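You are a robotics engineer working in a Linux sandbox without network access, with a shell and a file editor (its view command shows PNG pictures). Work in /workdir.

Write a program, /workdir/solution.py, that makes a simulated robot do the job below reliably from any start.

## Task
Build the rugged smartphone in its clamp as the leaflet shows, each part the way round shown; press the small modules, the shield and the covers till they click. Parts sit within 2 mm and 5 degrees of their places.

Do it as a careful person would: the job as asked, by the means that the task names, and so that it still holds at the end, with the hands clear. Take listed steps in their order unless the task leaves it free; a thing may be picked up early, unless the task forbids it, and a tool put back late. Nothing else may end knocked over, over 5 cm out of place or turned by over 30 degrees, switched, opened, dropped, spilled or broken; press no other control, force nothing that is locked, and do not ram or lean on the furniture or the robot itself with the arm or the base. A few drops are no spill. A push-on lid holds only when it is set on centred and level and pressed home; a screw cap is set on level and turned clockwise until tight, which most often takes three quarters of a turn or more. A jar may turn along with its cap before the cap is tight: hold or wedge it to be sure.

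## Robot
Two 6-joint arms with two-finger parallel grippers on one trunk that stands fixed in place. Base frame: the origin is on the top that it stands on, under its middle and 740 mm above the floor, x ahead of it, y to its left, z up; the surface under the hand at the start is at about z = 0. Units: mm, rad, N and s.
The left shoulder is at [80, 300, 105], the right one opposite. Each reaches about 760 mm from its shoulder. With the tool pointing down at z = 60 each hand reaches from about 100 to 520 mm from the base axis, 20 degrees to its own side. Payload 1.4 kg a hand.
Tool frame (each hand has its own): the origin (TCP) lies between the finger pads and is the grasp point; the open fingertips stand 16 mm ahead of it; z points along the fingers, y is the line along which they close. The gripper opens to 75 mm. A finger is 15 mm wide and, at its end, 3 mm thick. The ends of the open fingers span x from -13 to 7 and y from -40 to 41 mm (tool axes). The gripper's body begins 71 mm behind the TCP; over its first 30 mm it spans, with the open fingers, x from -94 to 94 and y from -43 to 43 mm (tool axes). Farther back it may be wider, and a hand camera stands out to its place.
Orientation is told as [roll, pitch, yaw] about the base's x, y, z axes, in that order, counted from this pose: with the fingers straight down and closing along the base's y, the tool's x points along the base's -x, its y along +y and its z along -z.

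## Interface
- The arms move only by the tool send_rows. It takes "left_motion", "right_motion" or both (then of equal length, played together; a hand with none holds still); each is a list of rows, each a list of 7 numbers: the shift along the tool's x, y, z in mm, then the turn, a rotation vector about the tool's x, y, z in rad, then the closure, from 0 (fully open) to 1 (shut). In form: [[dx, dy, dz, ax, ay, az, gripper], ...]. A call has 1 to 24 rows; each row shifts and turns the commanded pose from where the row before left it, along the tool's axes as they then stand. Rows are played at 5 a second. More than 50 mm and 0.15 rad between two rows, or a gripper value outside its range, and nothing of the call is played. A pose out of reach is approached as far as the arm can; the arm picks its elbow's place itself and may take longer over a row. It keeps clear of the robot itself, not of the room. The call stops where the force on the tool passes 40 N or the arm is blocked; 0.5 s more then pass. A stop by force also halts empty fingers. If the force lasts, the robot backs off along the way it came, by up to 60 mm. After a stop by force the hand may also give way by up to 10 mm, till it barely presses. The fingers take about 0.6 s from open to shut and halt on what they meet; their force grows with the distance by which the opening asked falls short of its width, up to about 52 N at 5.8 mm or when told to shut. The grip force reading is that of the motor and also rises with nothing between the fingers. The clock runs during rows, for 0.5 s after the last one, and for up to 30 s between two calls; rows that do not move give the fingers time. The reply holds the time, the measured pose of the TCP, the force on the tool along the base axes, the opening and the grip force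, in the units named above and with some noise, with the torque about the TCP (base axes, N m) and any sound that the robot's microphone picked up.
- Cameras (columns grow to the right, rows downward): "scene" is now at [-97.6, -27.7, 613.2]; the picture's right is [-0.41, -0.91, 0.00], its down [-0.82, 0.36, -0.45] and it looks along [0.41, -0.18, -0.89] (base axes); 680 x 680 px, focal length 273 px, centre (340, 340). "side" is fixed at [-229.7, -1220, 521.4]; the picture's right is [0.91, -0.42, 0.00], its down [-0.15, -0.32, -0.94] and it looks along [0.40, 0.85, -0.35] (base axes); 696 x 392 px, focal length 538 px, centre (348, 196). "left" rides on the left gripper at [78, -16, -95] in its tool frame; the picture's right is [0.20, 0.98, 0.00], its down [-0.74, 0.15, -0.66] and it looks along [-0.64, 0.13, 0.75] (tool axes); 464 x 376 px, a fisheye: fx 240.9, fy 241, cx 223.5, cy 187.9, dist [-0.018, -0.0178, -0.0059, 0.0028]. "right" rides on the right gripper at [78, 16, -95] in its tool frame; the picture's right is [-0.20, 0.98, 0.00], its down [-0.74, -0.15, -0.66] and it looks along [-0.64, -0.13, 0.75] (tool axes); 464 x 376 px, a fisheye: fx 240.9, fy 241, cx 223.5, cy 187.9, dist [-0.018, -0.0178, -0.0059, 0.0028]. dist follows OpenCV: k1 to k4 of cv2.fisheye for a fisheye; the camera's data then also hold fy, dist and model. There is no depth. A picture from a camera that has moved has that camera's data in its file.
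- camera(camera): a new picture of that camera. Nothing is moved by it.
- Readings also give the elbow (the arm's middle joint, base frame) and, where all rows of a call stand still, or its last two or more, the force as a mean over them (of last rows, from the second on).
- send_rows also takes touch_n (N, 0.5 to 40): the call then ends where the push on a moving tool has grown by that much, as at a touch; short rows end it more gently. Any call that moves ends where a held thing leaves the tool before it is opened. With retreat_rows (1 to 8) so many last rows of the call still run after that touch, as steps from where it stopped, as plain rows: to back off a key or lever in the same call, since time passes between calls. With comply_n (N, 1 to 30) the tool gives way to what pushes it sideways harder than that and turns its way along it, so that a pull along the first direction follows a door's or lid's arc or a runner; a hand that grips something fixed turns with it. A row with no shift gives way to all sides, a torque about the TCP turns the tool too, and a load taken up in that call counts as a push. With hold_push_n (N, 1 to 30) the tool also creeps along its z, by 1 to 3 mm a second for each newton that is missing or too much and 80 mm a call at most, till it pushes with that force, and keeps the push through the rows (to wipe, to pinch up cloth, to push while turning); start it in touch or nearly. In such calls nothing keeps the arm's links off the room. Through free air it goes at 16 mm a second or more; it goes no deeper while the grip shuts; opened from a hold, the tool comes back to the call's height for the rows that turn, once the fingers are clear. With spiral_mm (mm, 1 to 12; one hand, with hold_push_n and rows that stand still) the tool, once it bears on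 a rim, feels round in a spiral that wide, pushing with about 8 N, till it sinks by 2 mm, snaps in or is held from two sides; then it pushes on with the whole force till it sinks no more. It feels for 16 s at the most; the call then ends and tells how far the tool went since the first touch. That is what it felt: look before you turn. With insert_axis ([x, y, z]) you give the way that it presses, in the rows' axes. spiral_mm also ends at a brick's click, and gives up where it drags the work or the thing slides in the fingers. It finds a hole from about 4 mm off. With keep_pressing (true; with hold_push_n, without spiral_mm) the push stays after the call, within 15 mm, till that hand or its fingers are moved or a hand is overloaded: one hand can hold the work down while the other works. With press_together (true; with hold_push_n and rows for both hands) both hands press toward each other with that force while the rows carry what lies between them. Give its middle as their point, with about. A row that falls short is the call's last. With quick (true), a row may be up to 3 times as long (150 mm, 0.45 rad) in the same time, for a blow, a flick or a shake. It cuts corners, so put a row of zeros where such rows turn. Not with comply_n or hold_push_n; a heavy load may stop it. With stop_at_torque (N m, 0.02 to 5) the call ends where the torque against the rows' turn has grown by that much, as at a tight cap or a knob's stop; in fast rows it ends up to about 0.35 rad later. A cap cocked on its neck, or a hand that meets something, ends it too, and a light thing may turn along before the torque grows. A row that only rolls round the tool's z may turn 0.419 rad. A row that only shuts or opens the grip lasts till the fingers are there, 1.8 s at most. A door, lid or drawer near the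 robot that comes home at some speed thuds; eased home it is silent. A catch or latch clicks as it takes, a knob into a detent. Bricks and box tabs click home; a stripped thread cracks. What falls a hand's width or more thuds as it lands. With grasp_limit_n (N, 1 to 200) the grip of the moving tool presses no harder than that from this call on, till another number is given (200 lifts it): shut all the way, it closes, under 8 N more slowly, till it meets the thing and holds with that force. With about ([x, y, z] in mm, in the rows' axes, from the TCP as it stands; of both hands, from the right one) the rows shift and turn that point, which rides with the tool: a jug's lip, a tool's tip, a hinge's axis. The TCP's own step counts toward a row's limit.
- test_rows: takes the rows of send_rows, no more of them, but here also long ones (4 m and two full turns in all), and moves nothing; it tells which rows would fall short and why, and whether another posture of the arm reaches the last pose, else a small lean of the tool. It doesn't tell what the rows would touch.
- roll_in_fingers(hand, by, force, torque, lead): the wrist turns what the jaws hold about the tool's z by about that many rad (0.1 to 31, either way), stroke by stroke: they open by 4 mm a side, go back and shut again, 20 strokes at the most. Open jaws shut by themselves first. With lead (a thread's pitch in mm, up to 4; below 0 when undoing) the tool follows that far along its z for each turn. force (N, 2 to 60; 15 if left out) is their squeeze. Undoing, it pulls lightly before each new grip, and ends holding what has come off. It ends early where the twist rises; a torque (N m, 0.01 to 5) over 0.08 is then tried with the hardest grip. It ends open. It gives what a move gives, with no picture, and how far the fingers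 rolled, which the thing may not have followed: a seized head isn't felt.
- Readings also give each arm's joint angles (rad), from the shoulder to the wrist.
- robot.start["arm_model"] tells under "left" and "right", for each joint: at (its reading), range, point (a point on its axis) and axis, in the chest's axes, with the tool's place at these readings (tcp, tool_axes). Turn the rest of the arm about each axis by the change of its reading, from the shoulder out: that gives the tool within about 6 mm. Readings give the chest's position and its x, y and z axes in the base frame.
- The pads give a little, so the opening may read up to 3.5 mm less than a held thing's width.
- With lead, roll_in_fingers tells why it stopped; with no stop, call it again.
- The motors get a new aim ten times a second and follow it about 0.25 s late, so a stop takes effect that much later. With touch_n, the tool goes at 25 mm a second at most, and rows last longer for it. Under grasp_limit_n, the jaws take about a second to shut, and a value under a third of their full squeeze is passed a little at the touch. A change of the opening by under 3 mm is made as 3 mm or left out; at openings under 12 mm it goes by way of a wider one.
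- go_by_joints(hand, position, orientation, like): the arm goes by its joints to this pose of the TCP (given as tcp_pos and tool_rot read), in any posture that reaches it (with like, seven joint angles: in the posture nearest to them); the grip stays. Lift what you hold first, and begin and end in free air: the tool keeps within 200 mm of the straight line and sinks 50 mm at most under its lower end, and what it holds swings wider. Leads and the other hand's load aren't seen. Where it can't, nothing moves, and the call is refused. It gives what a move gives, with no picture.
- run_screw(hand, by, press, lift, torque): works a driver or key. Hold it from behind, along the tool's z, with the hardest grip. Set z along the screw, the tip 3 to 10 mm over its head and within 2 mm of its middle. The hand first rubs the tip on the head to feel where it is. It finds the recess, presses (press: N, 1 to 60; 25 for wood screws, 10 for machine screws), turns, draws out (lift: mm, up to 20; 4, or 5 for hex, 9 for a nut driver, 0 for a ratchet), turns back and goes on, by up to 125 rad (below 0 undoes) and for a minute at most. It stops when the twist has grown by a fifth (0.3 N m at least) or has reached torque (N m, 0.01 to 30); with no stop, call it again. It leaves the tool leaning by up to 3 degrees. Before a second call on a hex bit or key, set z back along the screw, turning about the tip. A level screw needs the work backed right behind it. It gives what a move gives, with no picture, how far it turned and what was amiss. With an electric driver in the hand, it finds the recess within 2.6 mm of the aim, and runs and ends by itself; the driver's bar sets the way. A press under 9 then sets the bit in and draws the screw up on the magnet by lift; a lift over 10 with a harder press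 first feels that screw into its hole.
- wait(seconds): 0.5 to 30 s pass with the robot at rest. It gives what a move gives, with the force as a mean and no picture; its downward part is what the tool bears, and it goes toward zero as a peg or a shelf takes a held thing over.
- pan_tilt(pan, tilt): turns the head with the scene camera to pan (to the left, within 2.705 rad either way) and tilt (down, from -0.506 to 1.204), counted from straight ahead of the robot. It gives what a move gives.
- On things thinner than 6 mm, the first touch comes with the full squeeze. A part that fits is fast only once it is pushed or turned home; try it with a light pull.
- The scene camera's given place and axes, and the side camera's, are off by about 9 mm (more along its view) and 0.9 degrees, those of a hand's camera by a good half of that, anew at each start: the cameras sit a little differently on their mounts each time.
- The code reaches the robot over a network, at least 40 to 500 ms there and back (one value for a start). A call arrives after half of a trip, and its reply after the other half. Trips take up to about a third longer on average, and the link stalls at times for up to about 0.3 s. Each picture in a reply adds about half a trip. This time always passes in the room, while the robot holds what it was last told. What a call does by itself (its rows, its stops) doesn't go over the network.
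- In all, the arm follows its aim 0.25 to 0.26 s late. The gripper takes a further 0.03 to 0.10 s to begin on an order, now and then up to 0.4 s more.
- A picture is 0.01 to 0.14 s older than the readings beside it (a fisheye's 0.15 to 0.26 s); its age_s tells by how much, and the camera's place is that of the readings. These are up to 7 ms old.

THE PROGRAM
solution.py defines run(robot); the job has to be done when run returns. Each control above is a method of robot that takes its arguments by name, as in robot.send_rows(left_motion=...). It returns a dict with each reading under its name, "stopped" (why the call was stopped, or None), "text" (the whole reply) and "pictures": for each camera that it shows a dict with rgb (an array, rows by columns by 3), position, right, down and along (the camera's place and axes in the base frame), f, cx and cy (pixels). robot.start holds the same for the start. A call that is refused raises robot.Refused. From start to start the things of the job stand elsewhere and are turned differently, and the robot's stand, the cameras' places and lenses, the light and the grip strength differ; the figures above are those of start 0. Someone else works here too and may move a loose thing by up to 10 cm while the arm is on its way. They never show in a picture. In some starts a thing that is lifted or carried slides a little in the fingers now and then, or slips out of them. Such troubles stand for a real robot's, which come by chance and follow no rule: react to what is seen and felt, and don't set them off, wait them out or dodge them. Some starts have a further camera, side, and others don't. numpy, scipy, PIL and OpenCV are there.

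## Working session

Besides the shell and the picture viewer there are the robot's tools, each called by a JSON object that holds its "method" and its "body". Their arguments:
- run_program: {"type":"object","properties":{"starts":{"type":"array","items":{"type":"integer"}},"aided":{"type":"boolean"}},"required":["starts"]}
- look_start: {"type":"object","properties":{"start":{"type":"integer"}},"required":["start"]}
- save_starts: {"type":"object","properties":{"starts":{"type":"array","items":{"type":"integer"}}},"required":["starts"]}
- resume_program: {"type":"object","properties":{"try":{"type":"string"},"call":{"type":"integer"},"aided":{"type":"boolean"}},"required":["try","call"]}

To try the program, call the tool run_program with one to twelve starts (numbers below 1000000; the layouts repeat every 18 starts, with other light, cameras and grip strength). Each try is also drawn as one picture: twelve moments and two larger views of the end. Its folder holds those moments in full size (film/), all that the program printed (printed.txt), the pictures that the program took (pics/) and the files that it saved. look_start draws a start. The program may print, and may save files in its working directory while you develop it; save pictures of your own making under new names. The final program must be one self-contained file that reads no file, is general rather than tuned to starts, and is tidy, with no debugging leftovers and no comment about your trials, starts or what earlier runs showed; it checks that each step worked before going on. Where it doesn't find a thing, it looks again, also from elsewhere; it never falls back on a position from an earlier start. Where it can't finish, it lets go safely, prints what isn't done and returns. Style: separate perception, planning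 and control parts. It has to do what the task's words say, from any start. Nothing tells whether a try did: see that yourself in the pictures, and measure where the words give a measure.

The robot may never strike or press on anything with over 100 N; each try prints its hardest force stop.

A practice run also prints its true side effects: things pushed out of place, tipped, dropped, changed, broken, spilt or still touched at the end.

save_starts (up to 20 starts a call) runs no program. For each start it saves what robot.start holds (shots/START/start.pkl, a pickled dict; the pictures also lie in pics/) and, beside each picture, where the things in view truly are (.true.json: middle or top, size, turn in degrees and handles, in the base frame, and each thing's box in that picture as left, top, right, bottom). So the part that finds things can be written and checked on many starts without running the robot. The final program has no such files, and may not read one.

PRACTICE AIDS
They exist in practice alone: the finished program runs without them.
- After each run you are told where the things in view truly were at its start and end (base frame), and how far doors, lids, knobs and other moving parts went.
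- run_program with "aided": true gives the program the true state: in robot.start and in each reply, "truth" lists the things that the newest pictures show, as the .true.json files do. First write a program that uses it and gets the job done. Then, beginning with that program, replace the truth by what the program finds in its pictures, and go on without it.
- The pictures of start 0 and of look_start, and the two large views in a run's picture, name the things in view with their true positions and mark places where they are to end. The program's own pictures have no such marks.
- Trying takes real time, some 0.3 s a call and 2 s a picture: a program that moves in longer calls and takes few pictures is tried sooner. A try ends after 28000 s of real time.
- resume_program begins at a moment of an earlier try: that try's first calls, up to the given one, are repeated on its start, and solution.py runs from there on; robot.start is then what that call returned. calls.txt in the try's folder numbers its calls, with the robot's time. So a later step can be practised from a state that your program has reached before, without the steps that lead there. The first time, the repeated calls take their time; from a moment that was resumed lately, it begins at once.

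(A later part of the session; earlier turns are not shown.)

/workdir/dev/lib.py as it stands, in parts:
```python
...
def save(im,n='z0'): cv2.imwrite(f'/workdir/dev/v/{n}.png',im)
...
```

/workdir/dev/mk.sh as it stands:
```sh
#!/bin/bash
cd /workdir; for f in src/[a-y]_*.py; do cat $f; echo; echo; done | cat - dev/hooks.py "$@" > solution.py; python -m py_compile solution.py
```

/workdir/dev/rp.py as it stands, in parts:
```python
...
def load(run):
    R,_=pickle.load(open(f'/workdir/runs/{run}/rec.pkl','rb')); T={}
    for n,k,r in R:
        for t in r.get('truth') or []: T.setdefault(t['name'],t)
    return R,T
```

```bash
cd /workdir && ls runs/034_start1017/pics | grep png | sort -n | awk -F_ '$1>=110 && $1<=400' | tr '\n' ' '; cat src/g_plan.py
```

```text
114_right.png 116_right.png 119_right.png 122_right.png 128_right.png 140_right.png 153_right.png 158_right.png 178_right.png 181_right.png 183_right.png 185_right.png 190_right.png 192_right.png 194_right.png 196_right.png 198_right.png 204_right.png 206_right.png 209_right.png 212_right.png 220_right.png 222_right.png 228_right.png 236_right.png 241_right.png 243_right.png 245_right.png 253_right.png 258_right.png 260_right.png 263_right.png 271_right.png 273_right.png 276_right.png 278_right.png 281_right.png 287_right.png 289_right.png 293_right.png 297_right.png 306_right.png 323_right.png 326_right.png 329_right.png 333_right.png 344_right.png 346_right.png 348_right.png 352_right.png 360_right.png 366_right.png 369_right.png 371_right.png 375_right.png 378_right.png 381_right.png 383_right.png 386_right.png 390_right.png 392_right.png 398_right.png # ======================================================================================
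# Planning: what is in the way, how to take a part, and how to get there
# ======================================================================================

TIP = np.array([1.5, 0.0, 16.0])
TIP_HALF_WIDTH = 5.0
TRAVEL_HEIGHT = 62.0
PICK_PLAY = 6.0
TILTS = (0.0, -0.12, -0.24, -0.36, -0.48, -0.62, 0.15, 0.3, 0.45)
FINGER_POINTS = np.array([section[corner] + across * (section[corner + 1] - section[corner])
                          for section in [FINGER[i] + share * (FINGER[i + 1] - FINGER[i])
                                          for i, shares in ((0, (0, 0.2, 0.45, 0.7)), (1, (0, 0.3, 0.6, 1))) for share in shares]
                          for corner in (0, 2) for across in (0, 0.5, 1)]
                         + [(x, y, TIP[2]) for x in (-3.5, 1.5, 6.5) for y in (0, 2.6)])
BODY_POINTS = np.array([(-52, 0, -108), (0, 0, -108), (58, 0, -105), (-44, 0, -145)])
BODY_CORNERS = np.array([(x, y, -71) for x in (-94, 20) for y in (-43, 0, 43)])


def tip_of(tool):
    return moved(tool, TIP)


def tool_at(tip, yaw, tilt=0.0):
    """The tool with its fingertips at a point; a tilt below zero lowers the camera's side."""
    return pose(tip, rotation((0, 0, yaw)) @ rotation((0, tilt, 0)) @ DOWN) @ pose(-TIP)


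def parked(hand):
    side = 1 if hand == "left" else -1
    return tool_at((266, side * 441, 120), side * 0.6)


class Hold:
    """One way of holding a part: tool is the tool's pose in the part's frame."""

    def __init__(self, hand, grip, quarter, tilt):
        self.hand, self.tilt, self.side = hand, tilt, (hand, grip[0], quarter)
        _, x, y, self.width, self.height = grip
        self.tool = tool_at((x, y, self.height + TIP_HALF_WIDTH * abs(np.sin(tilt))), quarter * np.pi / 2, tilt)

    def centred(self, in_tool):
        """A part's pose in the tool's frame, once the shutting fingers have squared and centred it."""
        middle = moved(in_tool, tip_of(self.tool))
        turn = np.cross(in_tool[:3, :3] @ self.tool[:3, 1], (0, 1, 0))
        return shifted(screw(turn, middle, 1.0) @ in_tool, (0, -middle[1], 0))


def holds_of(grips):
    return [Hold(hand, grip, quarter, tilt) for hand in HANDS for grip in grips
            for quarter in ((1, 3) if grip[0] == "x" else (0, 2)) for tilt in TILTS]


class Room:
    """Everything that a hand has to keep clear of while the other is parked, as boxes with margins."""

    def __init__(self, world, hand, without=None):
        self.world, self.hand, self.chain = world, hand, world.chains[hand]
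        boxes = [(pose((0, 0, 400)), (22, 22, 400), 12), (pose(), (45, 45, 25), 4)]
        for chain in world.chains.values():
            boxes += [(pose(chain.points[0] * (1, 1, 0)), *box) for box in (((38, 100, 8), 4), ((36, 36, 145), 3))]
        self.robot_boxes = len(boxes)
        if world.leaflet is not None:
            phone, sheet = world.where("phone"), world.leaflet @ pose(axes=rotation((0, LEAFLET_LEAN, 0)))
            boxes += [(sheet @ pose((90, 0, LEAFLET_HEIGHT / 2 - 20)), (90, LEAFLET_WIDTH / 2 + 3, LEAFLET_HEIGHT / 2 + 20), 7),
                      (world.leaflet @ pose((96, 0, 0)), (96, LEAFLET_WIDTH / 2, 5), 4),
                      (phone, (123, 43.5, 7), 2.5), (phone @ pose((114, 0, 0)), (10, 9, 23), 2)]
            boxes += [(phone @ pose((side * 89, 0, 0)), (7, 27, 18), 0.5) for side in (1, -1)]
            boxes += [(phone @ pose((side * 80.75, 0, 0)), (1.5, 39, 22), 0) for side in (1, -1)]
            boxes += [(phone @ pose((0, side * 37.55, 0)), (82, 1.5, 22), 0) for side in (1, -1)]
        for name in world.things():
            if name in PARTS and name != without and world.holder[name] not in HANDS:
                place = world.where(name)
                boxes += [(place @ pose((points.min(0) + points.max(0)) / 2), np.ptp(points, axis=0) / 2, 0 if world.holder[name] else 2)
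                          for points, _, _ in SOLIDS[name] if np.ptp(points[:, 2]) > 0.5]
        for arm, chain in world.chains.items():
            if arm != hand:
                tool, joints, _ = chain.forward(chain.solve(parked(arm)))
                boxes += [(pose(centre), (42, 42, 42), 15)
                          for centre in np.vstack([self._arm_points(joints, 1), moved(tool, BODY_POINTS), tool[:3, 3]])]
        self.frames = np.array([inverse(box[0])[:3] for box in boxes])
        self.halves, self.margins = np.array([box[1] for box in boxes]), np.array([box[2] for box in boxes])

    @staticmethod
    def _arm_points(joints, first):
        return np.array([joints[i] + share * (joints[i + 1] - joints[i]) for i in range(first, 3) for share in (0.33, 0.67, 1)]
                        + [joints[4]])

    def distance(self, points, radii=0.0, squeeze=0.0):
        """How far balls are from the nearest box, beyond its margin. squeeze shrinks the robot's own body."""
        outside = np.abs(self.frames[:, :, :3] @ points.T + self.frames[:, :, 3:]) - self.halves[:, :, None]
        distance = np.linalg.norm(np.maximum(outside, 0), axis=1) + np.minimum(outside.max(1), 0)
        distance[:self.robot_boxes] += squeeze
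        return (distance - self.margins[:, None] - radii).min(0)

    def around_fingers(self, tool, gap, squeeze=0.0):
        finger = FINGER_POINTS + (0, gap / 2, 0)
        return self.distance(moved(tool, np.vstack([finger, finger * (1, -1, 1)])), 0, squeeze).min()

    def wedged(self, tool, gap):
        """Whether both fingers stand so close to other things that they may push them apart when they open."""
        finger = FINGER_POINTS + (0, gap / 2 + 6, 0)
        return all(self.distance(moved(tool, finger * (1, side, 1))).min() < 0 for side in (1, -1))

    def around_arm(self, tool, margin=0.04, squeeze=0.0):
        """The room around the gripper's body and the arm; below zero also if the pose is out of reach."""
        angles = self.world.angles_for(self.hand, tool)
        if self.chain.margin(angles) < margin:
            return -50.0
        joints = self.chain.forward(angles)[1]
        balls = np.vstack([moved(tool, BODY_POINTS), self._arm_points(joints, 2)[1:]])
        upper_arm = joints[1] + np.linspace(0, 0.6, 4)[:, None] * (joints[2] - joints[1])
        own = np.linalg.norm(balls[:4, None] - upper_arm, axis=2).min() - 80 + squeeze
        return min(self.distance(balls, 42, squeeze).min(), self.distance(moved(tool, BODY_CORNERS), 5, squeeze).min(),
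                   own, balls[:, 2].min() - 50)

    def eased(self, tool, margin=0.06):
        """The pose, leaning about the fingertips as far as the wrist needs."""
        for _ in range(8):
            angles = self.world.angles_for(self.hand, tool)
            excess = 0.15 if angles is None else angles[3] - self.chain.limits[3, 1] + margin
            if excess <= 0:
                break
            tip = tip_of(tool)
            tool = screw(unit(np.cross(tip - self.chain.points[0], UP)), tip, min(excess + 0.005, 0.3)) @ tool
        return tool

    def _leg(self, start, end):
        """Poses along a straight line between two poses, kept off the arm's own foot."""
        foot = self.chain.points[0] * (1, 1, 0)
        tips, facing = [tip_of(start) - foot, tip_of(end) - foot], []
        for tip, tool in zip(tips, (start, end)):
            local = rotation((0, 0, -np.arctan2(tip[1], tip[0]))) @ tool[:3, :3] @ DOWN
            yaw = np.arctan2(local[1, 0] - local[0, 1], local[0, 0] + local[1, 1])
            facing.append(np.r_[yaw, rotation_vector(local @ rotation((0, 0, -yaw)))])
        radii = [np.hypot(*tip[:2]) for tip in tips]
        count = int(max(np.linalg.norm(tips[1] - tips[0]) / 35, np.abs(facing[1] - facing[0]).max() / 0.14)) + 1
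        poses = []
        for share in np.arange(1, count + 1) / count:
            tip, turn = tips[0] + share * (tips[1] - tips[0]), facing[0] + share * (facing[1] - facing[0])
            least = min(radii[0] + 900 * share, radii[1] + 900 * (1 - share), 240, max(radii))
            tip[:2] *= max(1, least / np.hypot(*tip[:2]))
            axes = rotation((0, 0, np.arctan2(tip[1], tip[0]))) @ rotation(turn[1:]) @ rotation((0, 0, turn[0])) @ DOWN
            poses.append(self.eased(pose(tip + foot, axes) @ pose(-TIP), 0.06 if share < 1 else 0.02))
        return poses

    def route(self, start, end, gap):
        """Poses from one pose to another: up, across by the way with the most room, and down."""
        high = [self.eased(shifted(tool, UP * max(TRAVEL_HEIGHT - tip_of(tool)[2], 0))) for tool in (start, end)]
        foot, best = self.chain.points[0] * (1, 1, 0), None
        stops = [None] + [tool_at(foot + (radius * np.cos(heading), radius * np.sin(heading), TRAVEL_HEIGHT + 15), heading)
                          for radius in (270, 210, 330) for heading in (0, -0.5, 0.5, -0.9, 0.9)]
        for stop in stops:
            poses = self._leg(*high) if stop is None else self._leg(high[0], stop) + self._leg(stop, high[1])
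            room = min(min(self.around_arm(tool, 0.0), self.around_fingers(tool, gap)) for tool in poses)
            if best is None or room > best[0] + 1:
                best = room, poses
            if room > 0:
                break
        rise = [self.eased(shifted(start, UP * lift), 0.02) for lift in (12, 25) if lift < tip_of(high[0])[2] - tip_of(start)[2]]
        return rise + high[:1] + best[1] + [end]

    def cost(self, tool, gap, slack=0.0):
        """How awkward it is to work at a pose; infinite if it can't be done.

        With slack, tight places count too, above all by the robot's body, which the robot itself keeps clear of."""
        if any(hand == self.hand and np.all(np.less(apart(tool, other), (8, 0.1))) for hand, other in self.world.barred):
            return np.inf
        squeeze, raised = 20 * slack, shifted(tool, UP * (TRAVEL_HEIGHT - tip_of(tool)[2]))
        arm = self.around_arm(tool, 0.07 - 0.015 * slack, squeeze)
        fingers = self.around_fingers(tool, gap, squeeze / 3) if arm > -2 * slack else -np.inf
        if fingers < -slack or self.around_arm(self.eased(raised), squeeze=squeeze) < -2 * slack:
            return np.inf
        angles, tilt = self.world.angles_for(self.hand, tool), np.arccos(min(-tool[2, 2], 1.0))
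        return (3 * tilt ** 2 + 0.3 * tilt + 2 * max(0.15 - self.chain.margin(angles), 0) + 0.25 * max(2.5 - fingers, 0)
                + 0.02 * max(10 + squeeze - arm, 0) + 2.5 * max(1.1 - self.chain.bend(angles), 0) ** 2)


class Move:
    """A hold, and where the part goes with it: a place in the phone's frame, or a spot on the table."""

    def __init__(self, part, hold, place=None, spot=None):
        self.part, self.hold, self.place, self.spot = part, hold, place, spot


class Planner:
    """Chooses holds, spots on the table and points of view."""

    def __init__(self, world):
        self.world, self.setbacks, self.views = world, collections.Counter(), []
        self.cells = grid(330, 840, 30, 0).reshape(-1, 3) + (330, 0, 0)
        reach = np.min([np.hypot(*(self.cells - chain.points[0])[:, :2].T) for chain in world.chains.values()], 0)
        self.cells = self.cells[(reach > 70) & (reach < 600)]

    def _rooms(self, part):
        return {hand: Room(self.world, hand, part.name) for hand in HANDS}

    def _takings(self, part, rooms, holds):
        """The costs of the holds with which a part can be taken from where it lies."""
        lying, play = levelled(self.world.where(part.name)), 2 if self.world.holder[part.name] else PICK_PLAY
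        for slack in (0.0, 1.5):
            costs = {hold: rooms[hold.hand].cost(lying @ hold.tool, hold.width + play, slack) for hold in holds}
            costs = {hold: cost + 0.4 * self.setbacks[part.name, hold.side] for hold, cost in costs.items() if cost < np.inf}
            if costs:
                break
        return costs

    def _seatings(self, part, rooms, holds):
        """For each hold with which a part can go into the phone, the cost and the place. A leaning hand skids when it presses."""
        phone, found = self.world.where("phone"), {}
        for slack in (0.0, 1.0):
            for hold, place in itertools.product(holds, part.places):
                room, tool = rooms[hold.hand], phone @ place @ hold.tool
                cost = 1.5 * room.cost(tool, hold.width, slack) + 6 * max(abs(hold.tilt) - 0.25, 0)
                if cost < np.inf and part.module and room.wedged(tool, hold.width):
                    cost += 1.5
                if cost < found.get(hold, (np.inf,))[0]:
                    found[hold] = cost, place
            if found:
                break
        return {hold: (cost + 0.4 * self.setbacks[part.name, hold.side], place) for hold, (cost, place) in found.items()}

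    @staticmethod
    def _best_few(costs):
        best = {}
        for hold in sorted(costs, key=costs.get):
            best.setdefault(hold.side, hold)
        return {hold: costs[hold] for hold in list(best.values())[:4]}

    def _detour(self, part, rooms, takings, seatings):
        """The cost of the best way by a free spot on the table, the hold that takes the part there, and the spot."""
        takings, seatings = self._best_few(takings), self._best_few(seatings)
        spots = grid(170, 480, 30, 0).reshape(-1, 3) + (290, 0, 0)
        spots = spots[rooms["left"].distance(spots + 4 * UP) > part.radius + 14]
        effort = sum(np.linalg.norm(spots - self.world.where(name)[:3, 3], axis=1) for name in (part.name, "phone")) / 1500
        for hand in {next(iter(holds)).hand for holds in (takings, seatings) if holds}:
            effort += np.maximum(np.abs(np.hypot(*(spots - self.world.chains[hand].points[0])[:, :2].T) - 290) - 50, 0) / 200
        best = np.inf, None, None
        for rank, index in enumerate(np.argsort(effort)[:60]):
            for yaw in np.arange(12) * np.pi / 6:
                spot = flat_pose(*spots[index, :2], yaw)
                there, hold = min(((cost + rooms[hold.hand].cost(spot @ hold.tool, hold.width + 2 * PICK_PLAY), hold)
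                                   for hold, cost in takings.items()), key=lambda item: item[0])
                if there < best[0]:
                    there += min((cost + rooms[each.hand].cost(spot @ each.tool, each.width + 2 * PICK_PLAY)
                                  for each, cost in seatings.items()), default=0)
                    best = min(best, (there, hold, spot), key=lambda item: item[0])
            if best[0] < min(takings.values()) + min(seatings.values(), default=0) + 0.2 + 0.05 * rank:
                break
        return best

    def next_move(self, part):
        """The next move toward a part's place; None if there is none."""
        rooms, holds = self._rooms(part), holds_of(part.grips)
        takings, seatings = self._takings(part, rooms, holds), self._seatings(part, rooms, holds)
        if not takings:
            return self._clearing(part)
        direct = {hold: takings[hold] + seatings[hold][0] for hold in takings if hold in seatings}
        hold, seating_costs = min(direct, key=direct.get, default=None), {hold: cost for hold, (cost, _) in seatings.items()}
        toll = 0.7 * (1 + self.setbacks[part.name, "detour"])
        if seatings and direct.get(hold, np.inf) > min(takings.values()) + min(seating_costs.values()) + toll:
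            cost, carrying, spot = self._detour(part, rooms, takings, seating_costs)
            NOTE("detour", cost, direct.get(hold))
            if cost + toll < direct.get(hold, np.inf):
                return Move(part, carrying, spot=spot)
        NOTE("direct", direct.get(hold))
        return hold and Move(part, hold, place=seatings[hold][1])

    def _clearing(self, part):
        """A move that takes a neighbour out of the way of a part."""
        world = self.world
        gaps = {other: apart(world.where(other.name), world.where(part.name))[0] - other.radius - part.radius
                for other in PARTS.values() if other is not part and other.name in world.things() and other.name not in world.seated}
        for other in sorted(gaps, key=gaps.get):
            rooms = self._rooms(other)
            takings = self._takings(other, rooms, holds_of(other.grips)) if gaps[other] < 25 else None
            _, hold, spot = self._detour(other, rooms, takings, {}) if takings else (0, None, None)
            if hold:
                return Move(other, hold, spot=spot)
        return None

    def spot_for(self, part, hold):
        """A free spot for a part that is in the hand; None if there is none."""
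        rooms = self._rooms(part)
        seatings = {each: cost for each, (cost, _) in self._seatings(part, rooms, holds_of(part.grips)).items()}
        return self._detour(part, rooms, {hold: 0.0}, seatings)[2]

    def pressing(self, part, working):
        """The hold with which shut fingertips press on a part's top; None if there is none."""
        _, x, y, _, _ = part.grips[0]
        rooms, lying = self._rooms(part), levelled(self.world.where(part.name))
        costs = {hold: rooms[hold.hand].cost(lying @ hold.tool, 0, 0.5) + 0.5 * (hold.hand != working)
                 + 0.1 * apart(lying @ hold.tool, self.world.where(hold.hand))[1] + 0.3 * self.setbacks[part.name, "press", hold.side]
                 for hold in holds_of([(axis, x, y, 0, part.size[2]) for axis in "xy"])}
        hold = min(costs, key=costs.get)
        return hold if costs[hold] < np.inf else None

    def views_of(self, name, hand):
        """Poses from which a hand's camera sees a thing from several sides."""
        point, foot = self.world.where(name)[:3, 3] * (1, 1, 0), self.world.chains[hand].points[0] * (1, 1, 0)
        for turn, ahead, height, tilt in ((0, 20, 105, 0), (0.9, 6, 75, 0), (-0.9, 6, 75, 0), (0, 0, 60, -0.3)):
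            yaw = np.arctan2(*(point - foot)[1::-1]) + turn
            span = point + ahead * np.array([np.cos(yaw), np.sin(yaw), 0]) - foot
            yield tool_at(foot + unit(span) * min(np.linalg.norm(span), 480) + height * UP, yaw, tilt)

    def prepare_views(self, lenses, scenery):
        """Work out which cells of the table the cameras show from the poses that the hands can take."""
        for hand in HANDS:
            room, mount, lens = Room(self.world, hand), self.world.values[hand, "mount"], lenses[hand]
            foot, fingers = room.chain.points[0] * (1, 1, 0), (Shape(finger_solids(0)), inverse(mount))
            for radius, heading, turn in itertools.product((190, 280, 370, 440), np.arange(-100, 101, 25) * DEG, (0, -1.1, 1.1, -1.9, 1.9)):
                tool = room.eased(tool_at(foot + (radius * np.cos(heading), radius * np.sin(heading), 110), heading + turn))
                if min(room.around_arm(tool), room.around_fingers(tool, 0)) > 8:
                    camera = inverse(tool @ mount)
                    cells = moved(camera, self.cells)
                    shown = lens.inside(lens.project(cells), 30) & (np.linalg.norm(cells, axis=1) < 350)
                    shown &= ~hidden([fingers] + [(shape, camera @ place) for shape, place in scenery], cells)
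                    self.views.append((hand, tool, shown))

    def search_views(self, centre, spread, working):
        """Hands and poses that show the table around a point; each place comes up again from elsewhere."""
        interest, views = np.exp(-np.hypot(*(self.cells - centre)[:, :2].T) / spread) + 0.002, list(self.views)
        while views:
            tips = {hand: tip_of(self.world.where(hand)) for hand in HANDS}
            worth = [interest[shown].sum() * (1 if hand == working else 0.5) / (600 + np.linalg.norm(tip_of(tool) - tips[hand]))
                     for hand, tool, shown in views]
            working, tool, shown = views.pop(int(np.argmax(worth)))
            interest[shown] *= 0.08
            yield working, tool
```

```bash
cd /workdir && dev/mk.sh && tail -3 solution.py
```

```text
    except Exception: LOG(traceback.format_exc()); print(traceback.format_exc()[-700:])
    finally:
        pickle.dump((REC,VIEWS),open('rec.pkl','wb')); print('calls',len(REC),'pics',len(VIEWS),'cpu %.0f'%(time.process_time()-t))
```

{"method": "run_program", "body": {"starts": [1017], "aided": true}}

```text
start 1017: the program ran to its end; ended at 1139 s after 700 calls; force stops 0; side effects: none; picture: runs/035_start1017/film.png
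truly, at the start (base frame, mm): green main board middle [273.0, -204.0, 4.0], turned -143.0 degrees; silver battery middle [272.0, 16.0, 5.0], turned -117.0 degrees; large black camera middle [478.0, 150.0, 4.0], turned 180.0 degrees; gold camera middle [308.0, 123.0, 4.0], turned -123.0 degrees; small teal camera middle [431.0, -78.0, 4.0], turned -68.0 degrees; white earpiece middle [223.0, -88.0, 4.0], turned 72.0 degrees; loudspeaker middle [306.0, -103.0, 4.0], turned -152.0 degrees; blue charging module middle [404.0, -249.0, 4.0], turned 56.0 degrees; yellow card reader middle [208.0, -255.0, 3.0], turned -4.0 degrees; silver buzzer middle [136.0, 78.0, 3.0], turned 27.0 degrees; red headphone jack middle [396.0, -321.0, 4.0], turned 147.0 degrees; black camera cover middle [561.0, -353.0, 7.0], turned 0.0 degrees; grey speaker cover middle [268.0, -393.0, 7.0], turned -85.0 degrees; orange battery door middle [238.0, -521.0, 7.0], turned -83.0 degrees; copper shield middle [361.0, 71.0, 3.0], turned -139.0 degrees; leaflet middle [609.0, -32.0, 133.0], turned -91.0 degrees
truly, at the end (base frame, mm): green main board middle [375.0, -57.0, 22.0], turned -90.0 degrees; silver battery middle [375.0, -103.0, 23.0], turned -90.0 degrees; large black camera middle [398.0, -32.0, 23.0], turned -180.0 degrees; gold camera middle [378.0, -32.0, 23.0], turned -90.0 degrees; white earpiece middle [347.0, -32.0, 22.0], turned -89.0 degrees; loudspeaker middle [395.0, -156.0, 22.0], turned 90.0 degrees; blue charging module middle [368.0, -170.0, 22.0], turned -90.0 degrees; yellow card reader middle [370.0, -146.0, 21.0], turned -90.0 degrees; silver buzzer middle [349.0, -147.0, 21.0], turned 90.0 degrees; red headphone jack middle [348.0, -169.0, 22.0], turned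 90.0 degrees; black camera cover middle [375.0, -46.0, 28.0], turned -90.0 degrees; grey speaker cover middle [375.0, -157.0, 28.0], turned -90.0 degrees; orange battery door middle [375.0, -103.0, 28.0], turned -90.0 degrees
Setback: no good grip on the loudspeaker.
The phone is built.
calls 701 pics 181 cpu 185
```

```bash
cd /workdir && cp dev/clean_v2.py solution.py && python - <<'E'
import glob,re
from PIL import Image,ImageDraw
fs=sorted(glob.glob('runs/034_start1017/pics/*_right.png'),key=lambda f:int(f.split('/')[-1].split('_')[0]))
fs=[f for f in fs if 119<=int(f.split('/')[-1].split('_')[0])<=335]
print(len(fs))
W=Image.new('RGB',(8*220,6*200))
for i,f in enumerate(fs[:48]):
    im=Image.open(f).convert('RGB').crop((170,110,280,210)).resize((220,200),Image.LANCZOS)
    ImageDraw.Draw(im).text((2,2),f.split('/')[-1][:3],fill='red'); W.paste(im,((i%8)*220,(i//8)*200))
W.save('pics/pop1017.png')
E
python -c "
import json;print(json.load(open('/workdir/runs/034_start1017/pics/140_right.json')))"; grep -n camera runs/034_start1017/calls.txt | awk '{print $1,$2}' | sed 's/.*://' | head -70 | tr '\n' '|'
```

```text
44
{'position': [371.7, -111.4, 129.7], 'right': [-0.9618, 0.2732, 0.0204], 'down': [0.2141, 0.703, 0.6783], 'along': [0.171, 0.6566, -0.7345], 'f': 240.9, 'cx': 223.5, 'cy': 187.9, 'fy': 241.0, 'dist': [-0.018, -0.0178, -0.0059, 0.0028], 'model': 'fisheye', 'age_s': 0.193}
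5 8.4|7 14.2|9 17.5|11 22.9|13 26.0|16 34.5|18 37.5|20 41.9|22 45.1|25 56.8|27 60.9|30 73.5|33 86.5|38 102.4|40 104.6|43 109.2|49 116.6|51 119.5|55 136.3|63 144.2|70 164.7|72 167.4|75 170.6|78 174.3|91 187.5|93 190.2|95 196.6|98 199.3|104 205.4|114 232.9|126 248.0|131 253.7|149 273.8|152 277.7|154 280.1|156 281.8|160 285.9|162 287.7|164 290.2|166 291.8|168 293.5|173 315.8|175 317.5|178 320.2|181 322.9|188 346.7|190 348.4|196 353.8|204 361.0|208 382.2|210 384.4|212 388.2|220 396.1|224 403.4|226 405.4|229 408.1|237 417.5|239 419.6|241 424.8|243 426.8|246 429.7|251 452.2|253 455.2|257 459.9|261 464.7|269 491.8|286 513.2|288 519.3|291 522.3|295 526.0|
```

View /workdir/pics/pop1017.png

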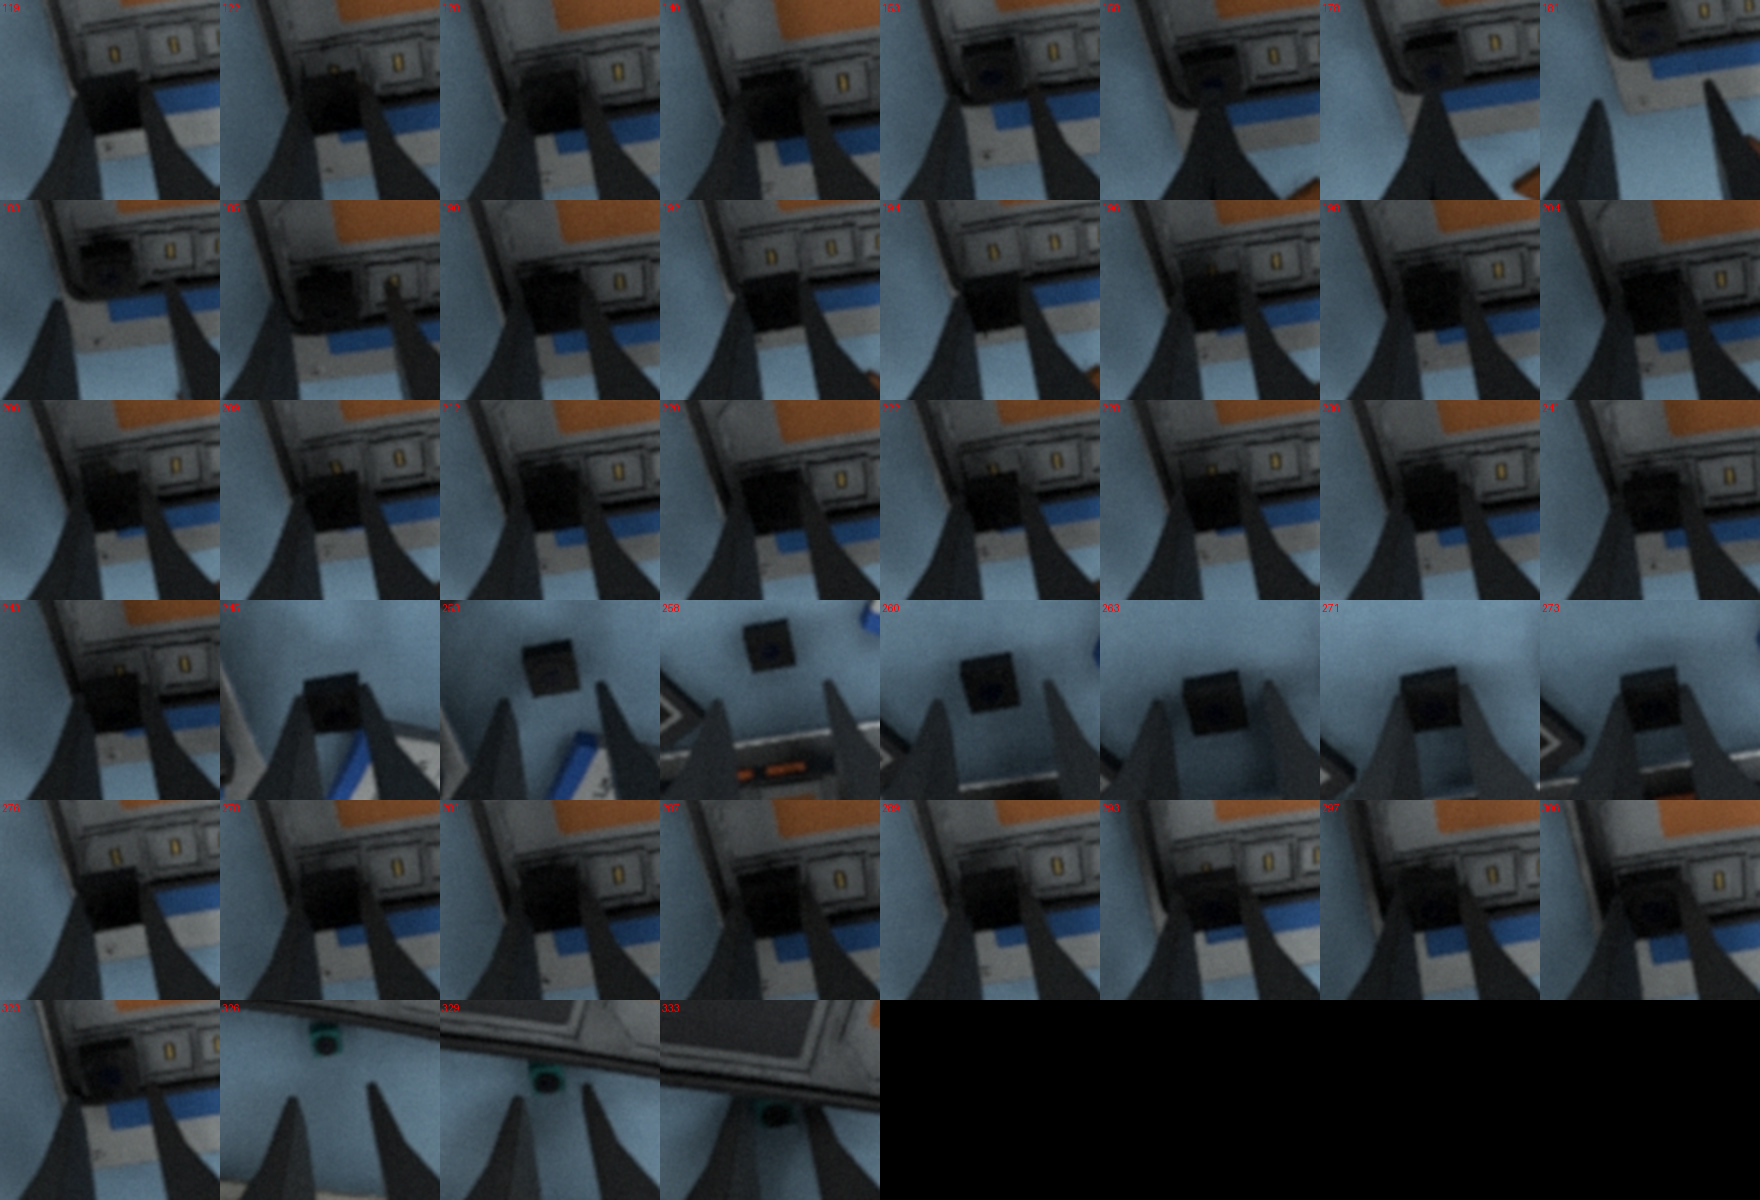

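```bash
cd /workdir && cat > solution.py <<'E'
def run(robot):
    r=robot.start
    print({k:r.get(k) for k in ('t','heard','right_tcp_pos','right_tool_rot','right_contact_force','right_finger_gap','stopped')})
    print([ (t['name'],t['centre'],t['yaw'],t['tilt'],t.get('foot_top_z')) for t in r.get('truth') or [] if 'large' in t['name']])
E
```

```text
(no output)
```

{"method": "resume_program", "body": {"try": "034_start1017", "call": 119, "aided": true}}

```text
start 1017: the program ran to its end; ended at 241 s after 0 calls; force stops 0; side effects: rp wide is still touched; picture: runs/036_start1017/film.png
truly, at the start (base frame, mm): green main board middle [273.0, -204.0, 4.0], turned -143.0 degrees; silver battery middle [272.0, 16.0, 5.0], turned -117.0 degrees; large black camera middle [478.0, 150.0, 4.0], turned 180.0 degrees; gold camera middle [308.0, 123.0, 4.0], turned -123.0 degrees; small teal camera middle [431.0, -78.0, 4.0], turned -68.0 degrees; white earpiece middle [223.0, -88.0, 4.0], turned 72.0 degrees; loudspeaker middle [306.0, -103.0, 4.0], turned -152.0 degrees; blue charging module middle [404.0, -249.0, 4.0], turned 56.0 degrees; yellow card reader middle [208.0, -255.0, 3.0], turned -4.0 degrees; silver buzzer middle [136.0, 78.0, 3.0], turned 27.0 degrees; red headphone jack middle [396.0, -321.0, 4.0], turned 147.0 degrees; black camera cover middle [561.0, -353.0, 7.0], turned 0.0 degrees; grey speaker cover middle [268.0, -393.0, 7.0], turned -85.0 degrees; orange battery door middle [238.0, -521.0, 7.0], turned -83.0 degrees; copper shield middle [361.0, 71.0, 3.0], turned -139.0 degrees; leaflet middle [609.0, -32.0, 133.0], turned -91.0 degrees
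truly, at the end (base frame, mm): green main board middle [273.0, -204.0, 4.0], turned -143.0 degrees; silver battery middle [272.0, 16.0, 5.0], turned -117.0 degrees; large black camera middle [398.0, -32.0, 23.0], turned -180.0 degrees; gold camera middle [308.0, 123.0, 4.0], turned -123.0 degrees; small teal camera middle [431.0, -78.0, 4.0], turned -68.0 degrees; white earpiece middle [223.0, -88.0, 4.0], turned 72.0 degrees; loudspeaker middle [306.0, -103.0, 4.0], turned -152.0 degrees; blue charging module middle [404.0, -249.0, 4.0], turned 56.0 degrees; yellow card reader middle [208.0, -255.0, 3.0], turned -4.0 degrees; silver buzzer middle [136.0, 78.0, 3.0], turned 27.0 degrees; red headphone jack middle [396.0, -321.0, 4.0], turned 147.0 degrees; black camera cover middle [561.0, -353.0, 7.0], turned 0.0 degrees; grey speaker cover middle [268.0, -393.0, 7.0], turned -85.0 degrees; orange battery door middle [238.0, -521.0, 7.0], turned -83.0 degrees; copper shield middle [361.0, 71.0, 3.0], turned -139.0 degrees; leaflet middle [609.0, -32.0, 133.0], turned -91.0 degrees
{'t': 241.3, 'heard': None, 'right_tcp_pos': [392.4, -31.3, 33.6], 'right_tool_rot': [-0.019, -0.049, 1.499], 'right_contact_force': [-5.9, -3.7, 9.7], 'right_finger_gap': 14.8, 'stopped': None}
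[('large black camera', [398.0, -32.0, 23.0], -180.0, 3, [18.0, 28.0])]
```

{"method": "resume_program", "body": {"try": "034_start1017", "call": 122, "aided": true}}

```text
start 1017: the program ran to its end; ended at 244 s after 0 calls; force stops 0; side effects: rp wide is still touched; picture: runs/037_start1017/film.png
truly, at the start (base frame, mm): green main board middle [273.0, -204.0, 4.0], turned -143.0 degrees; silver battery middle [272.0, 16.0, 5.0], turned -117.0 degrees; large black camera middle [478.0, 150.0, 4.0], turned 180.0 degrees; gold camera middle [308.0, 123.0, 4.0], turned -123.0 degrees; small teal camera middle [431.0, -78.0, 4.0], turned -68.0 degrees; white earpiece middle [223.0, -88.0, 4.0], turned 72.0 degrees; loudspeaker middle [306.0, -103.0, 4.0], turned -152.0 degrees; blue charging module middle [404.0, -249.0, 4.0], turned 56.0 degrees; yellow card reader middle [208.0, -255.0, 3.0], turned -4.0 degrees; silver buzzer middle [136.0, 78.0, 3.0], turned 27.0 degrees; red headphone jack middle [396.0, -321.0, 4.0], turned 147.0 degrees; black camera cover middle [561.0, -353.0, 7.0], turned 0.0 degrees; grey speaker cover middle [268.0, -393.0, 7.0], turned -85.0 degrees; orange battery door middle [238.0, -521.0, 7.0], turned -83.0 degrees; copper shield middle [361.0, 71.0, 3.0], turned -139.0 degrees; leaflet middle [609.0, -32.0, 133.0], turned -91.0 degrees
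truly, at the end (base frame, mm): green main board middle [273.0, -204.0, 4.0], turned -143.0 degrees; silver battery middle [272.0, 16.0, 5.0], turned -117.0 degrees; large black camera middle [398.0, -32.0, 24.0], turned -180.0 degrees; gold camera middle [308.0, 123.0, 4.0], turned -123.0 degrees; small teal camera middle [431.0, -78.0, 4.0], turned -68.0 degrees; white earpiece middle [223.0, -88.0, 4.0], turned 72.0 degrees; loudspeaker middle [306.0, -103.0, 4.0], turned -152.0 degrees; blue charging module middle [404.0, -249.0, 4.0], turned 56.0 degrees; yellow card reader middle [208.0, -255.0, 3.0], turned -4.0 degrees; silver buzzer middle [136.0, 78.0, 3.0], turned 27.0 degrees; red headphone jack middle [396.0, -321.0, 4.0], turned 147.0 degrees; black camera cover middle [561.0, -353.0, 7.0], turned 0.0 degrees; grey speaker cover middle [268.0, -393.0, 7.0], turned -85.0 degrees; orange battery door middle [238.0, -521.0, 7.0], turned -83.0 degrees; copper shield middle [361.0, 71.0, 3.0], turned -139.0 degrees; leaflet middle [609.0, -32.0, 133.0], turned -91.0 degrees
{'t': 244.2, 'heard': None, 'right_tcp_pos': [392.9, -31.1, 35.2], 'right_tool_rot': [-0.009, -0.047, 1.499], 'right_contact_force': [-5.3, -4.3, 4.0], 'right_finger_gap': 14.8, 'stopped': None}
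[('large black camera', [398.0, -32.0, 24.0], -180.0, 2, [19.0, 28.0])]
```

{"method": "resume_program", "body": {"try": "034_start1017", "call": 123, "aided": true}}

```text
start 1017: the program ran to its end; ended at 245 s after 0 calls; force stops 0; side effects: rp wide is still touched; picture: runs/038_start1017/film.png
truly, at the start (base frame, mm): green main board middle [273.0, -204.0, 4.0], turned -143.0 degrees; silver battery middle [272.0, 16.0, 5.0], turned -117.0 degrees; large black camera middle [478.0, 150.0, 4.0], turned 180.0 degrees; gold camera middle [308.0, 123.0, 4.0], turned -123.0 degrees; small teal camera middle [431.0, -78.0, 4.0], turned -68.0 degrees; white earpiece middle [223.0, -88.0, 4.0], turned 72.0 degrees; loudspeaker middle [306.0, -103.0, 4.0], turned -152.0 degrees; blue charging module middle [404.0, -249.0, 4.0], turned 56.0 degrees; yellow card reader middle [208.0, -255.0, 3.0], turned -4.0 degrees; silver buzzer middle [136.0, 78.0, 3.0], turned 27.0 degrees; red headphone jack middle [396.0, -321.0, 4.0], turned 147.0 degrees; black camera cover middle [561.0, -353.0, 7.0], turned 0.0 degrees; grey speaker cover middle [268.0, -393.0, 7.0], turned -85.0 degrees; orange battery door middle [238.0, -521.0, 7.0], turned -83.0 degrees; copper shield middle [361.0, 71.0, 3.0], turned -139.0 degrees; leaflet middle [609.0, -32.0, 133.0], turned -91.0 degrees
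truly, at the end (base frame, mm): green main board middle [273.0, -204.0, 4.0], turned -143.0 degrees; silver battery middle [272.0, 16.0, 5.0], turned -117.0 degrees; large black camera middle [398.0, -32.0, 24.0], turned -180.0 degrees; gold camera middle [308.0, 123.0, 4.0], turned -123.0 degrees; small teal camera middle [431.0, -78.0, 4.0], turned -68.0 degrees; white earpiece middle [223.0, -88.0, 4.0], turned 72.0 degrees; loudspeaker middle [306.0, -103.0, 4.0], turned -152.0 degrees; blue charging module middle [404.0, -249.0, 4.0], turned 56.0 degrees; yellow card reader middle [208.0, -255.0, 3.0], turned -4.0 degrees; silver buzzer middle [136.0, 78.0, 3.0], turned 27.0 degrees; red headphone jack middle [396.0, -321.0, 4.0], turned 147.0 degrees; black camera cover middle [561.0, -353.0, 7.0], turned 0.0 degrees; grey speaker cover middle [268.0, -393.0, 7.0], turned -85.0 degrees; orange battery door middle [238.0, -521.0, 7.0], turned -83.0 degrees; copper shield middle [361.0, 71.0, 3.0], turned -139.0 degrees; leaflet middle [609.0, -32.0, 133.0], turned -91.0 degrees
{'t': 245.2, 'heard': None, 'right_tcp_pos': [392.0, -30.7, 37.1], 'right_tool_rot': [-0.009, -0.044, 1.501], 'right_contact_force': [4.1, 3.4, 1.2], 'right_finger_gap': 14.8, 'stopped': None}
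[('large black camera', [398.0, -32.0, 24.0], -180.0, 2, [20.0, 29.0])]
```

{"method": "resume_program", "body": {"try": "034_start1017", "call": 124, "aided": true}}

```text
start 1017: the program ran to its end; ended at 247 s after 0 calls; force stops 0; side effects: none; picture: runs/039_start1017/film.png
truly, at the start (base frame, mm): green main board middle [273.0, -204.0, 4.0], turned -143.0 degrees; silver battery middle [272.0, 16.0, 5.0], turned -117.0 degrees; large black camera middle [478.0, 150.0, 4.0], turned 180.0 degrees; gold camera middle [308.0, 123.0, 4.0], turned -123.0 degrees; small teal camera middle [431.0, -78.0, 4.0], turned -68.0 degrees; white earpiece middle [223.0, -88.0, 4.0], turned 72.0 degrees; loudspeaker middle [306.0, -103.0, 4.0], turned -152.0 degrees; blue charging module middle [404.0, -249.0, 4.0], turned 56.0 degrees; yellow card reader middle [208.0, -255.0, 3.0], turned -4.0 degrees; silver buzzer middle [136.0, 78.0, 3.0], turned 27.0 degrees; red headphone jack middle [396.0, -321.0, 4.0], turned 147.0 degrees; black camera cover middle [561.0, -353.0, 7.0], turned 0.0 degrees; grey speaker cover middle [268.0, -393.0, 7.0], turned -85.0 degrees; orange battery door middle [238.0, -521.0, 7.0], turned -83.0 degrees; copper shield middle [361.0, 71.0, 3.0], turned -139.0 degrees; leaflet middle [609.0, -32.0, 133.0], turned -91.0 degrees
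truly, at the end (base frame, mm): green main board middle [273.0, -204.0, 4.0], turned -143.0 degrees; silver battery middle [272.0, 16.0, 5.0], turned -117.0 degrees; large black camera middle [398.0, -32.0, 24.0], turned -180.0 degrees; gold camera middle [308.0, 123.0, 4.0], turned -123.0 degrees; small teal camera middle [431.0, -78.0, 4.0], turned -68.0 degrees; white earpiece middle [223.0, -88.0, 4.0], turned 72.0 degrees; loudspeaker middle [306.0, -103.0, 4.0], turned -152.0 degrees; blue charging module middle [404.0, -249.0, 4.0], turned 56.0 degrees; yellow card reader middle [208.0, -255.0, 3.0], turned -4.0 degrees; silver buzzer middle [136.0, 78.0, 3.0], turned 27.0 degrees; red headphone jack middle [396.0, -321.0, 4.0], turned 147.0 degrees; black camera cover middle [561.0, -353.0, 7.0], turned 0.0 degrees; grey speaker cover middle [268.0, -393.0, 7.0], turned -85.0 degrees; orange battery door middle [238.0, -521.0, 7.0], turned -83.0 degrees; copper shield middle [361.0, 71.0, 3.0], turned -139.0 degrees; leaflet middle [609.0, -32.0, 133.0], turned -91.0 degrees
{'t': 246.7, 'heard': None, 'right_tcp_pos': [391.4, -30.5, 36.2], 'right_tool_rot': [-0.007, -0.045, 1.501], 'right_contact_force': [0.5, 0.5, 0.7], 'right_finger_gap': 18.7, 'stopped': None}
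[('large black camera', [398.0, -32.0, 24.0], -180.0, 0, [19.0, 28.0])]
```

{"method": "resume_program", "body": {"try": "034_start1017", "call": 283, "aided": true}}

```text
start 1017: the program ran to its end; ended at 511 s after 0 calls; force stops 0; side effects: rp wide is still touched; picture: runs/040_start1017/film.png
truly, at the start (base frame, mm): green main board middle [273.0, -204.0, 4.0], turned -143.0 degrees; silver battery middle [272.0, 16.0, 5.0], turned -117.0 degrees; large black camera middle [478.0, 150.0, 4.0], turned 180.0 degrees; gold camera middle [308.0, 123.0, 4.0], turned -123.0 degrees; small teal camera middle [431.0, -78.0, 4.0], turned -68.0 degrees; white earpiece middle [223.0, -88.0, 4.0], turned 72.0 degrees; loudspeaker middle [306.0, -103.0, 4.0], turned -152.0 degrees; blue charging module middle [404.0, -249.0, 4.0], turned 56.0 degrees; yellow card reader middle [208.0, -255.0, 3.0], turned -4.0 degrees; silver buzzer middle [136.0, 78.0, 3.0], turned 27.0 degrees; red headphone jack middle [396.0, -321.0, 4.0], turned 147.0 degrees; black camera cover middle [561.0, -353.0, 7.0], turned 0.0 degrees; grey speaker cover middle [268.0, -393.0, 7.0], turned -85.0 degrees; orange battery door middle [238.0, -521.0, 7.0], turned -83.0 degrees; copper shield middle [361.0, 71.0, 3.0], turned -139.0 degrees; leaflet middle [609.0, -32.0, 133.0], turned -91.0 degrees
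truly, at the end (base frame, mm): green main board middle [273.0, -204.0, 4.0], turned -143.0 degrees; silver battery middle [272.0, 16.0, 5.0], turned -117.0 degrees; large black camera middle [398.0, -32.0, 24.0], turned -88.0 degrees; gold camera middle [308.0, 123.0, 4.0], turned -123.0 degrees; small teal camera middle [431.0, -78.0, 4.0], turned -68.0 degrees; white earpiece middle [223.0, -88.0, 4.0], turned 72.0 degrees; loudspeaker middle [306.0, -103.0, 4.0], turned -152.0 degrees; blue charging module middle [404.0, -249.0, 4.0], turned 56.0 degrees; yellow card reader middle [208.0, -255.0, 3.0], turned -4.0 degrees; silver buzzer middle [136.0, 78.0, 3.0], turned 27.0 degrees; red headphone jack middle [396.0, -321.0, 4.0], turned 147.0 degrees; black camera cover middle [561.0, -353.0, 7.0], turned 0.0 degrees; grey speaker cover middle [268.0, -393.0, 7.0], turned -85.0 degrees; orange battery door middle [238.0, -521.0, 7.0], turned -83.0 degrees; copper shield middle [361.0, 71.0, 3.0], turned -139.0 degrees; leaflet middle [609.0, -32.0, 133.0], turned -91.0 degrees
{'t': 510.9, 'heard': None, 'right_tcp_pos': [393.1, -31.6, 36.7], 'right_tool_rot': [0.07, -0.021, 1.546], 'right_contact_force': [-2.5, -1.9, 1.3], 'right_finger_gap': 15.1, 'stopped': None}
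[('large black camera', [398.0, -32.0, 24.0], -88.0, 4, [19.0, 29.0])]
```

{"method": "resume_program", "body": {"try": "034_start1017", "call": 118, "aided": true}}

```text
start 1017: the program ran to its end; ended at 240 s after 0 calls; force stops 0; side effects: rp wide is still touched; picture: runs/041_start1017/film.png
truly, at the start (base frame, mm): green main board middle [273.0, -204.0, 4.0], turned -143.0 degrees; silver battery middle [272.0, 16.0, 5.0], turned -117.0 degrees; large black camera middle [478.0, 150.0, 4.0], turned 180.0 degrees; gold camera middle [308.0, 123.0, 4.0], turned -123.0 degrees; small teal camera middle [431.0, -78.0, 4.0], turned -68.0 degrees; white earpiece middle [223.0, -88.0, 4.0], turned 72.0 degrees; loudspeaker middle [306.0, -103.0, 4.0], turned -152.0 degrees; blue charging module middle [404.0, -249.0, 4.0], turned 56.0 degrees; yellow card reader middle [208.0, -255.0, 3.0], turned -4.0 degrees; silver buzzer middle [136.0, 78.0, 3.0], turned 27.0 degrees; red headphone jack middle [396.0, -321.0, 4.0], turned 147.0 degrees; black camera cover middle [561.0, -353.0, 7.0], turned 0.0 degrees; grey speaker cover middle [268.0, -393.0, 7.0], turned -85.0 degrees; orange battery door middle [238.0, -521.0, 7.0], turned -83.0 degrees; copper shield middle [361.0, 71.0, 3.0], turned -139.0 degrees; leaflet middle [609.0, -32.0, 133.0], turned -91.0 degrees
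truly, at the end (base frame, mm): green main board middle [273.0, -204.0, 4.0], turned -143.0 degrees; silver battery middle [272.0, 16.0, 5.0], turned -117.0 degrees; large black camera middle [398.0, -32.0, 23.0], turned -180.0 degrees; gold camera middle [308.0, 123.0, 4.0], turned -123.0 degrees; small teal camera middle [431.0, -78.0, 4.0], turned -68.0 degrees; white earpiece middle [223.0, -88.0, 4.0], turned 72.0 degrees; loudspeaker middle [306.0, -103.0, 4.0], turned -152.0 degrees; blue charging module middle [404.0, -249.0, 4.0], turned 56.0 degrees; yellow card reader middle [208.0, -255.0, 3.0], turned -4.0 degrees; silver buzzer middle [136.0, 78.0, 3.0], turned 27.0 degrees; red headphone jack middle [396.0, -321.0, 4.0], turned 147.0 degrees; black camera cover middle [561.0, -353.0, 7.0], turned 0.0 degrees; grey speaker cover middle [268.0, -393.0, 7.0], turned -85.0 degrees; orange battery door middle [238.0, -521.0, 7.0], turned -83.0 degrees; copper shield middle [361.0, 71.0, 3.0], turned -139.0 degrees; leaflet middle [609.0, -32.0, 133.0], turned -91.0 degrees
{'t': 239.6, 'heard': 'snap', 'right_tcp_pos': [392.4, -30.9, 32.3], 'right_tool_rot': [-0.024, -0.049, 1.501], 'right_contact_force': [0.0, 2.5, 21.4], 'right_finger_gap': 14.8, 'stopped': None}
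[('large black camera', [398.0, -32.0, 23.0], -180.0, 3, [18.0, 28.0])]
```

{"method": "resume_program", "body": {"try": "034_start1017", "call": 120, "aided": true}}

```text
start 1017: the program ran to its end; ended at 243 s after 0 calls; force stops 0; side effects: rp wide is still touched; picture: runs/042_start1017/film.png
truly, at the start (base frame, mm): green main board middle [273.0, -204.0, 4.0], turned -143.0 degrees; silver battery middle [272.0, 16.0, 5.0], turned -117.0 degrees; large black camera middle [478.0, 150.0, 4.0], turned 180.0 degrees; gold camera middle [308.0, 123.0, 4.0], turned -123.0 degrees; small teal camera middle [431.0, -78.0, 4.0], turned -68.0 degrees; white earpiece middle [223.0, -88.0, 4.0], turned 72.0 degrees; loudspeaker middle [306.0, -103.0, 4.0], turned -152.0 degrees; blue charging module middle [404.0, -249.0, 4.0], turned 56.0 degrees; yellow card reader middle [208.0, -255.0, 3.0], turned -4.0 degrees; silver buzzer middle [136.0, 78.0, 3.0], turned 27.0 degrees; red headphone jack middle [396.0, -321.0, 4.0], turned 147.0 degrees; black camera cover middle [561.0, -353.0, 7.0], turned 0.0 degrees; grey speaker cover middle [268.0, -393.0, 7.0], turned -85.0 degrees; orange battery door middle [238.0, -521.0, 7.0], turned -83.0 degrees; copper shield middle [361.0, 71.0, 3.0], turned -139.0 degrees; leaflet middle [609.0, -32.0, 133.0], turned -91.0 degrees
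truly, at the end (base frame, mm): green main board middle [273.0, -204.0, 4.0], turned -143.0 degrees; silver battery middle [272.0, 16.0, 5.0], turned -117.0 degrees; large black camera middle [398.0, -32.0, 23.0], turned -180.0 degrees; gold camera middle [308.0, 123.0, 4.0], turned -123.0 degrees; small teal camera middle [431.0, -78.0, 4.0], turned -68.0 degrees; white earpiece middle [223.0, -88.0, 4.0], turned 72.0 degrees; loudspeaker middle [306.0, -103.0, 4.0], turned -152.0 degrees; blue charging module middle [404.0, -249.0, 4.0], turned 56.0 degrees; yellow card reader middle [208.0, -255.0, 3.0], turned -4.0 degrees; silver buzzer middle [136.0, 78.0, 3.0], turned 27.0 degrees; red headphone jack middle [396.0, -321.0, 4.0], turned 147.0 degrees; black camera cover middle [561.0, -353.0, 7.0], turned 0.0 degrees; grey speaker cover middle [268.0, -393.0, 7.0], turned -85.0 degrees; orange battery door middle [238.0, -521.0, 7.0], turned -83.0 degrees; copper shield middle [361.0, 71.0, 3.0], turned -139.0 degrees; leaflet middle [609.0, -32.0, 133.0], turned -91.0 degrees
{'t': 242.4, 'heard': None, 'right_tcp_pos': [392.6, -31.3, 34.0], 'right_tool_rot': [-0.012, -0.049, 1.499], 'right_contact_force': [-5.6, -3.9, 7.1], 'right_finger_gap': 14.8, 'stopped': None}
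[('large black camera', [398.0, -32.0, 23.0], -180.0, 2, [18.0, 28.0])]
```

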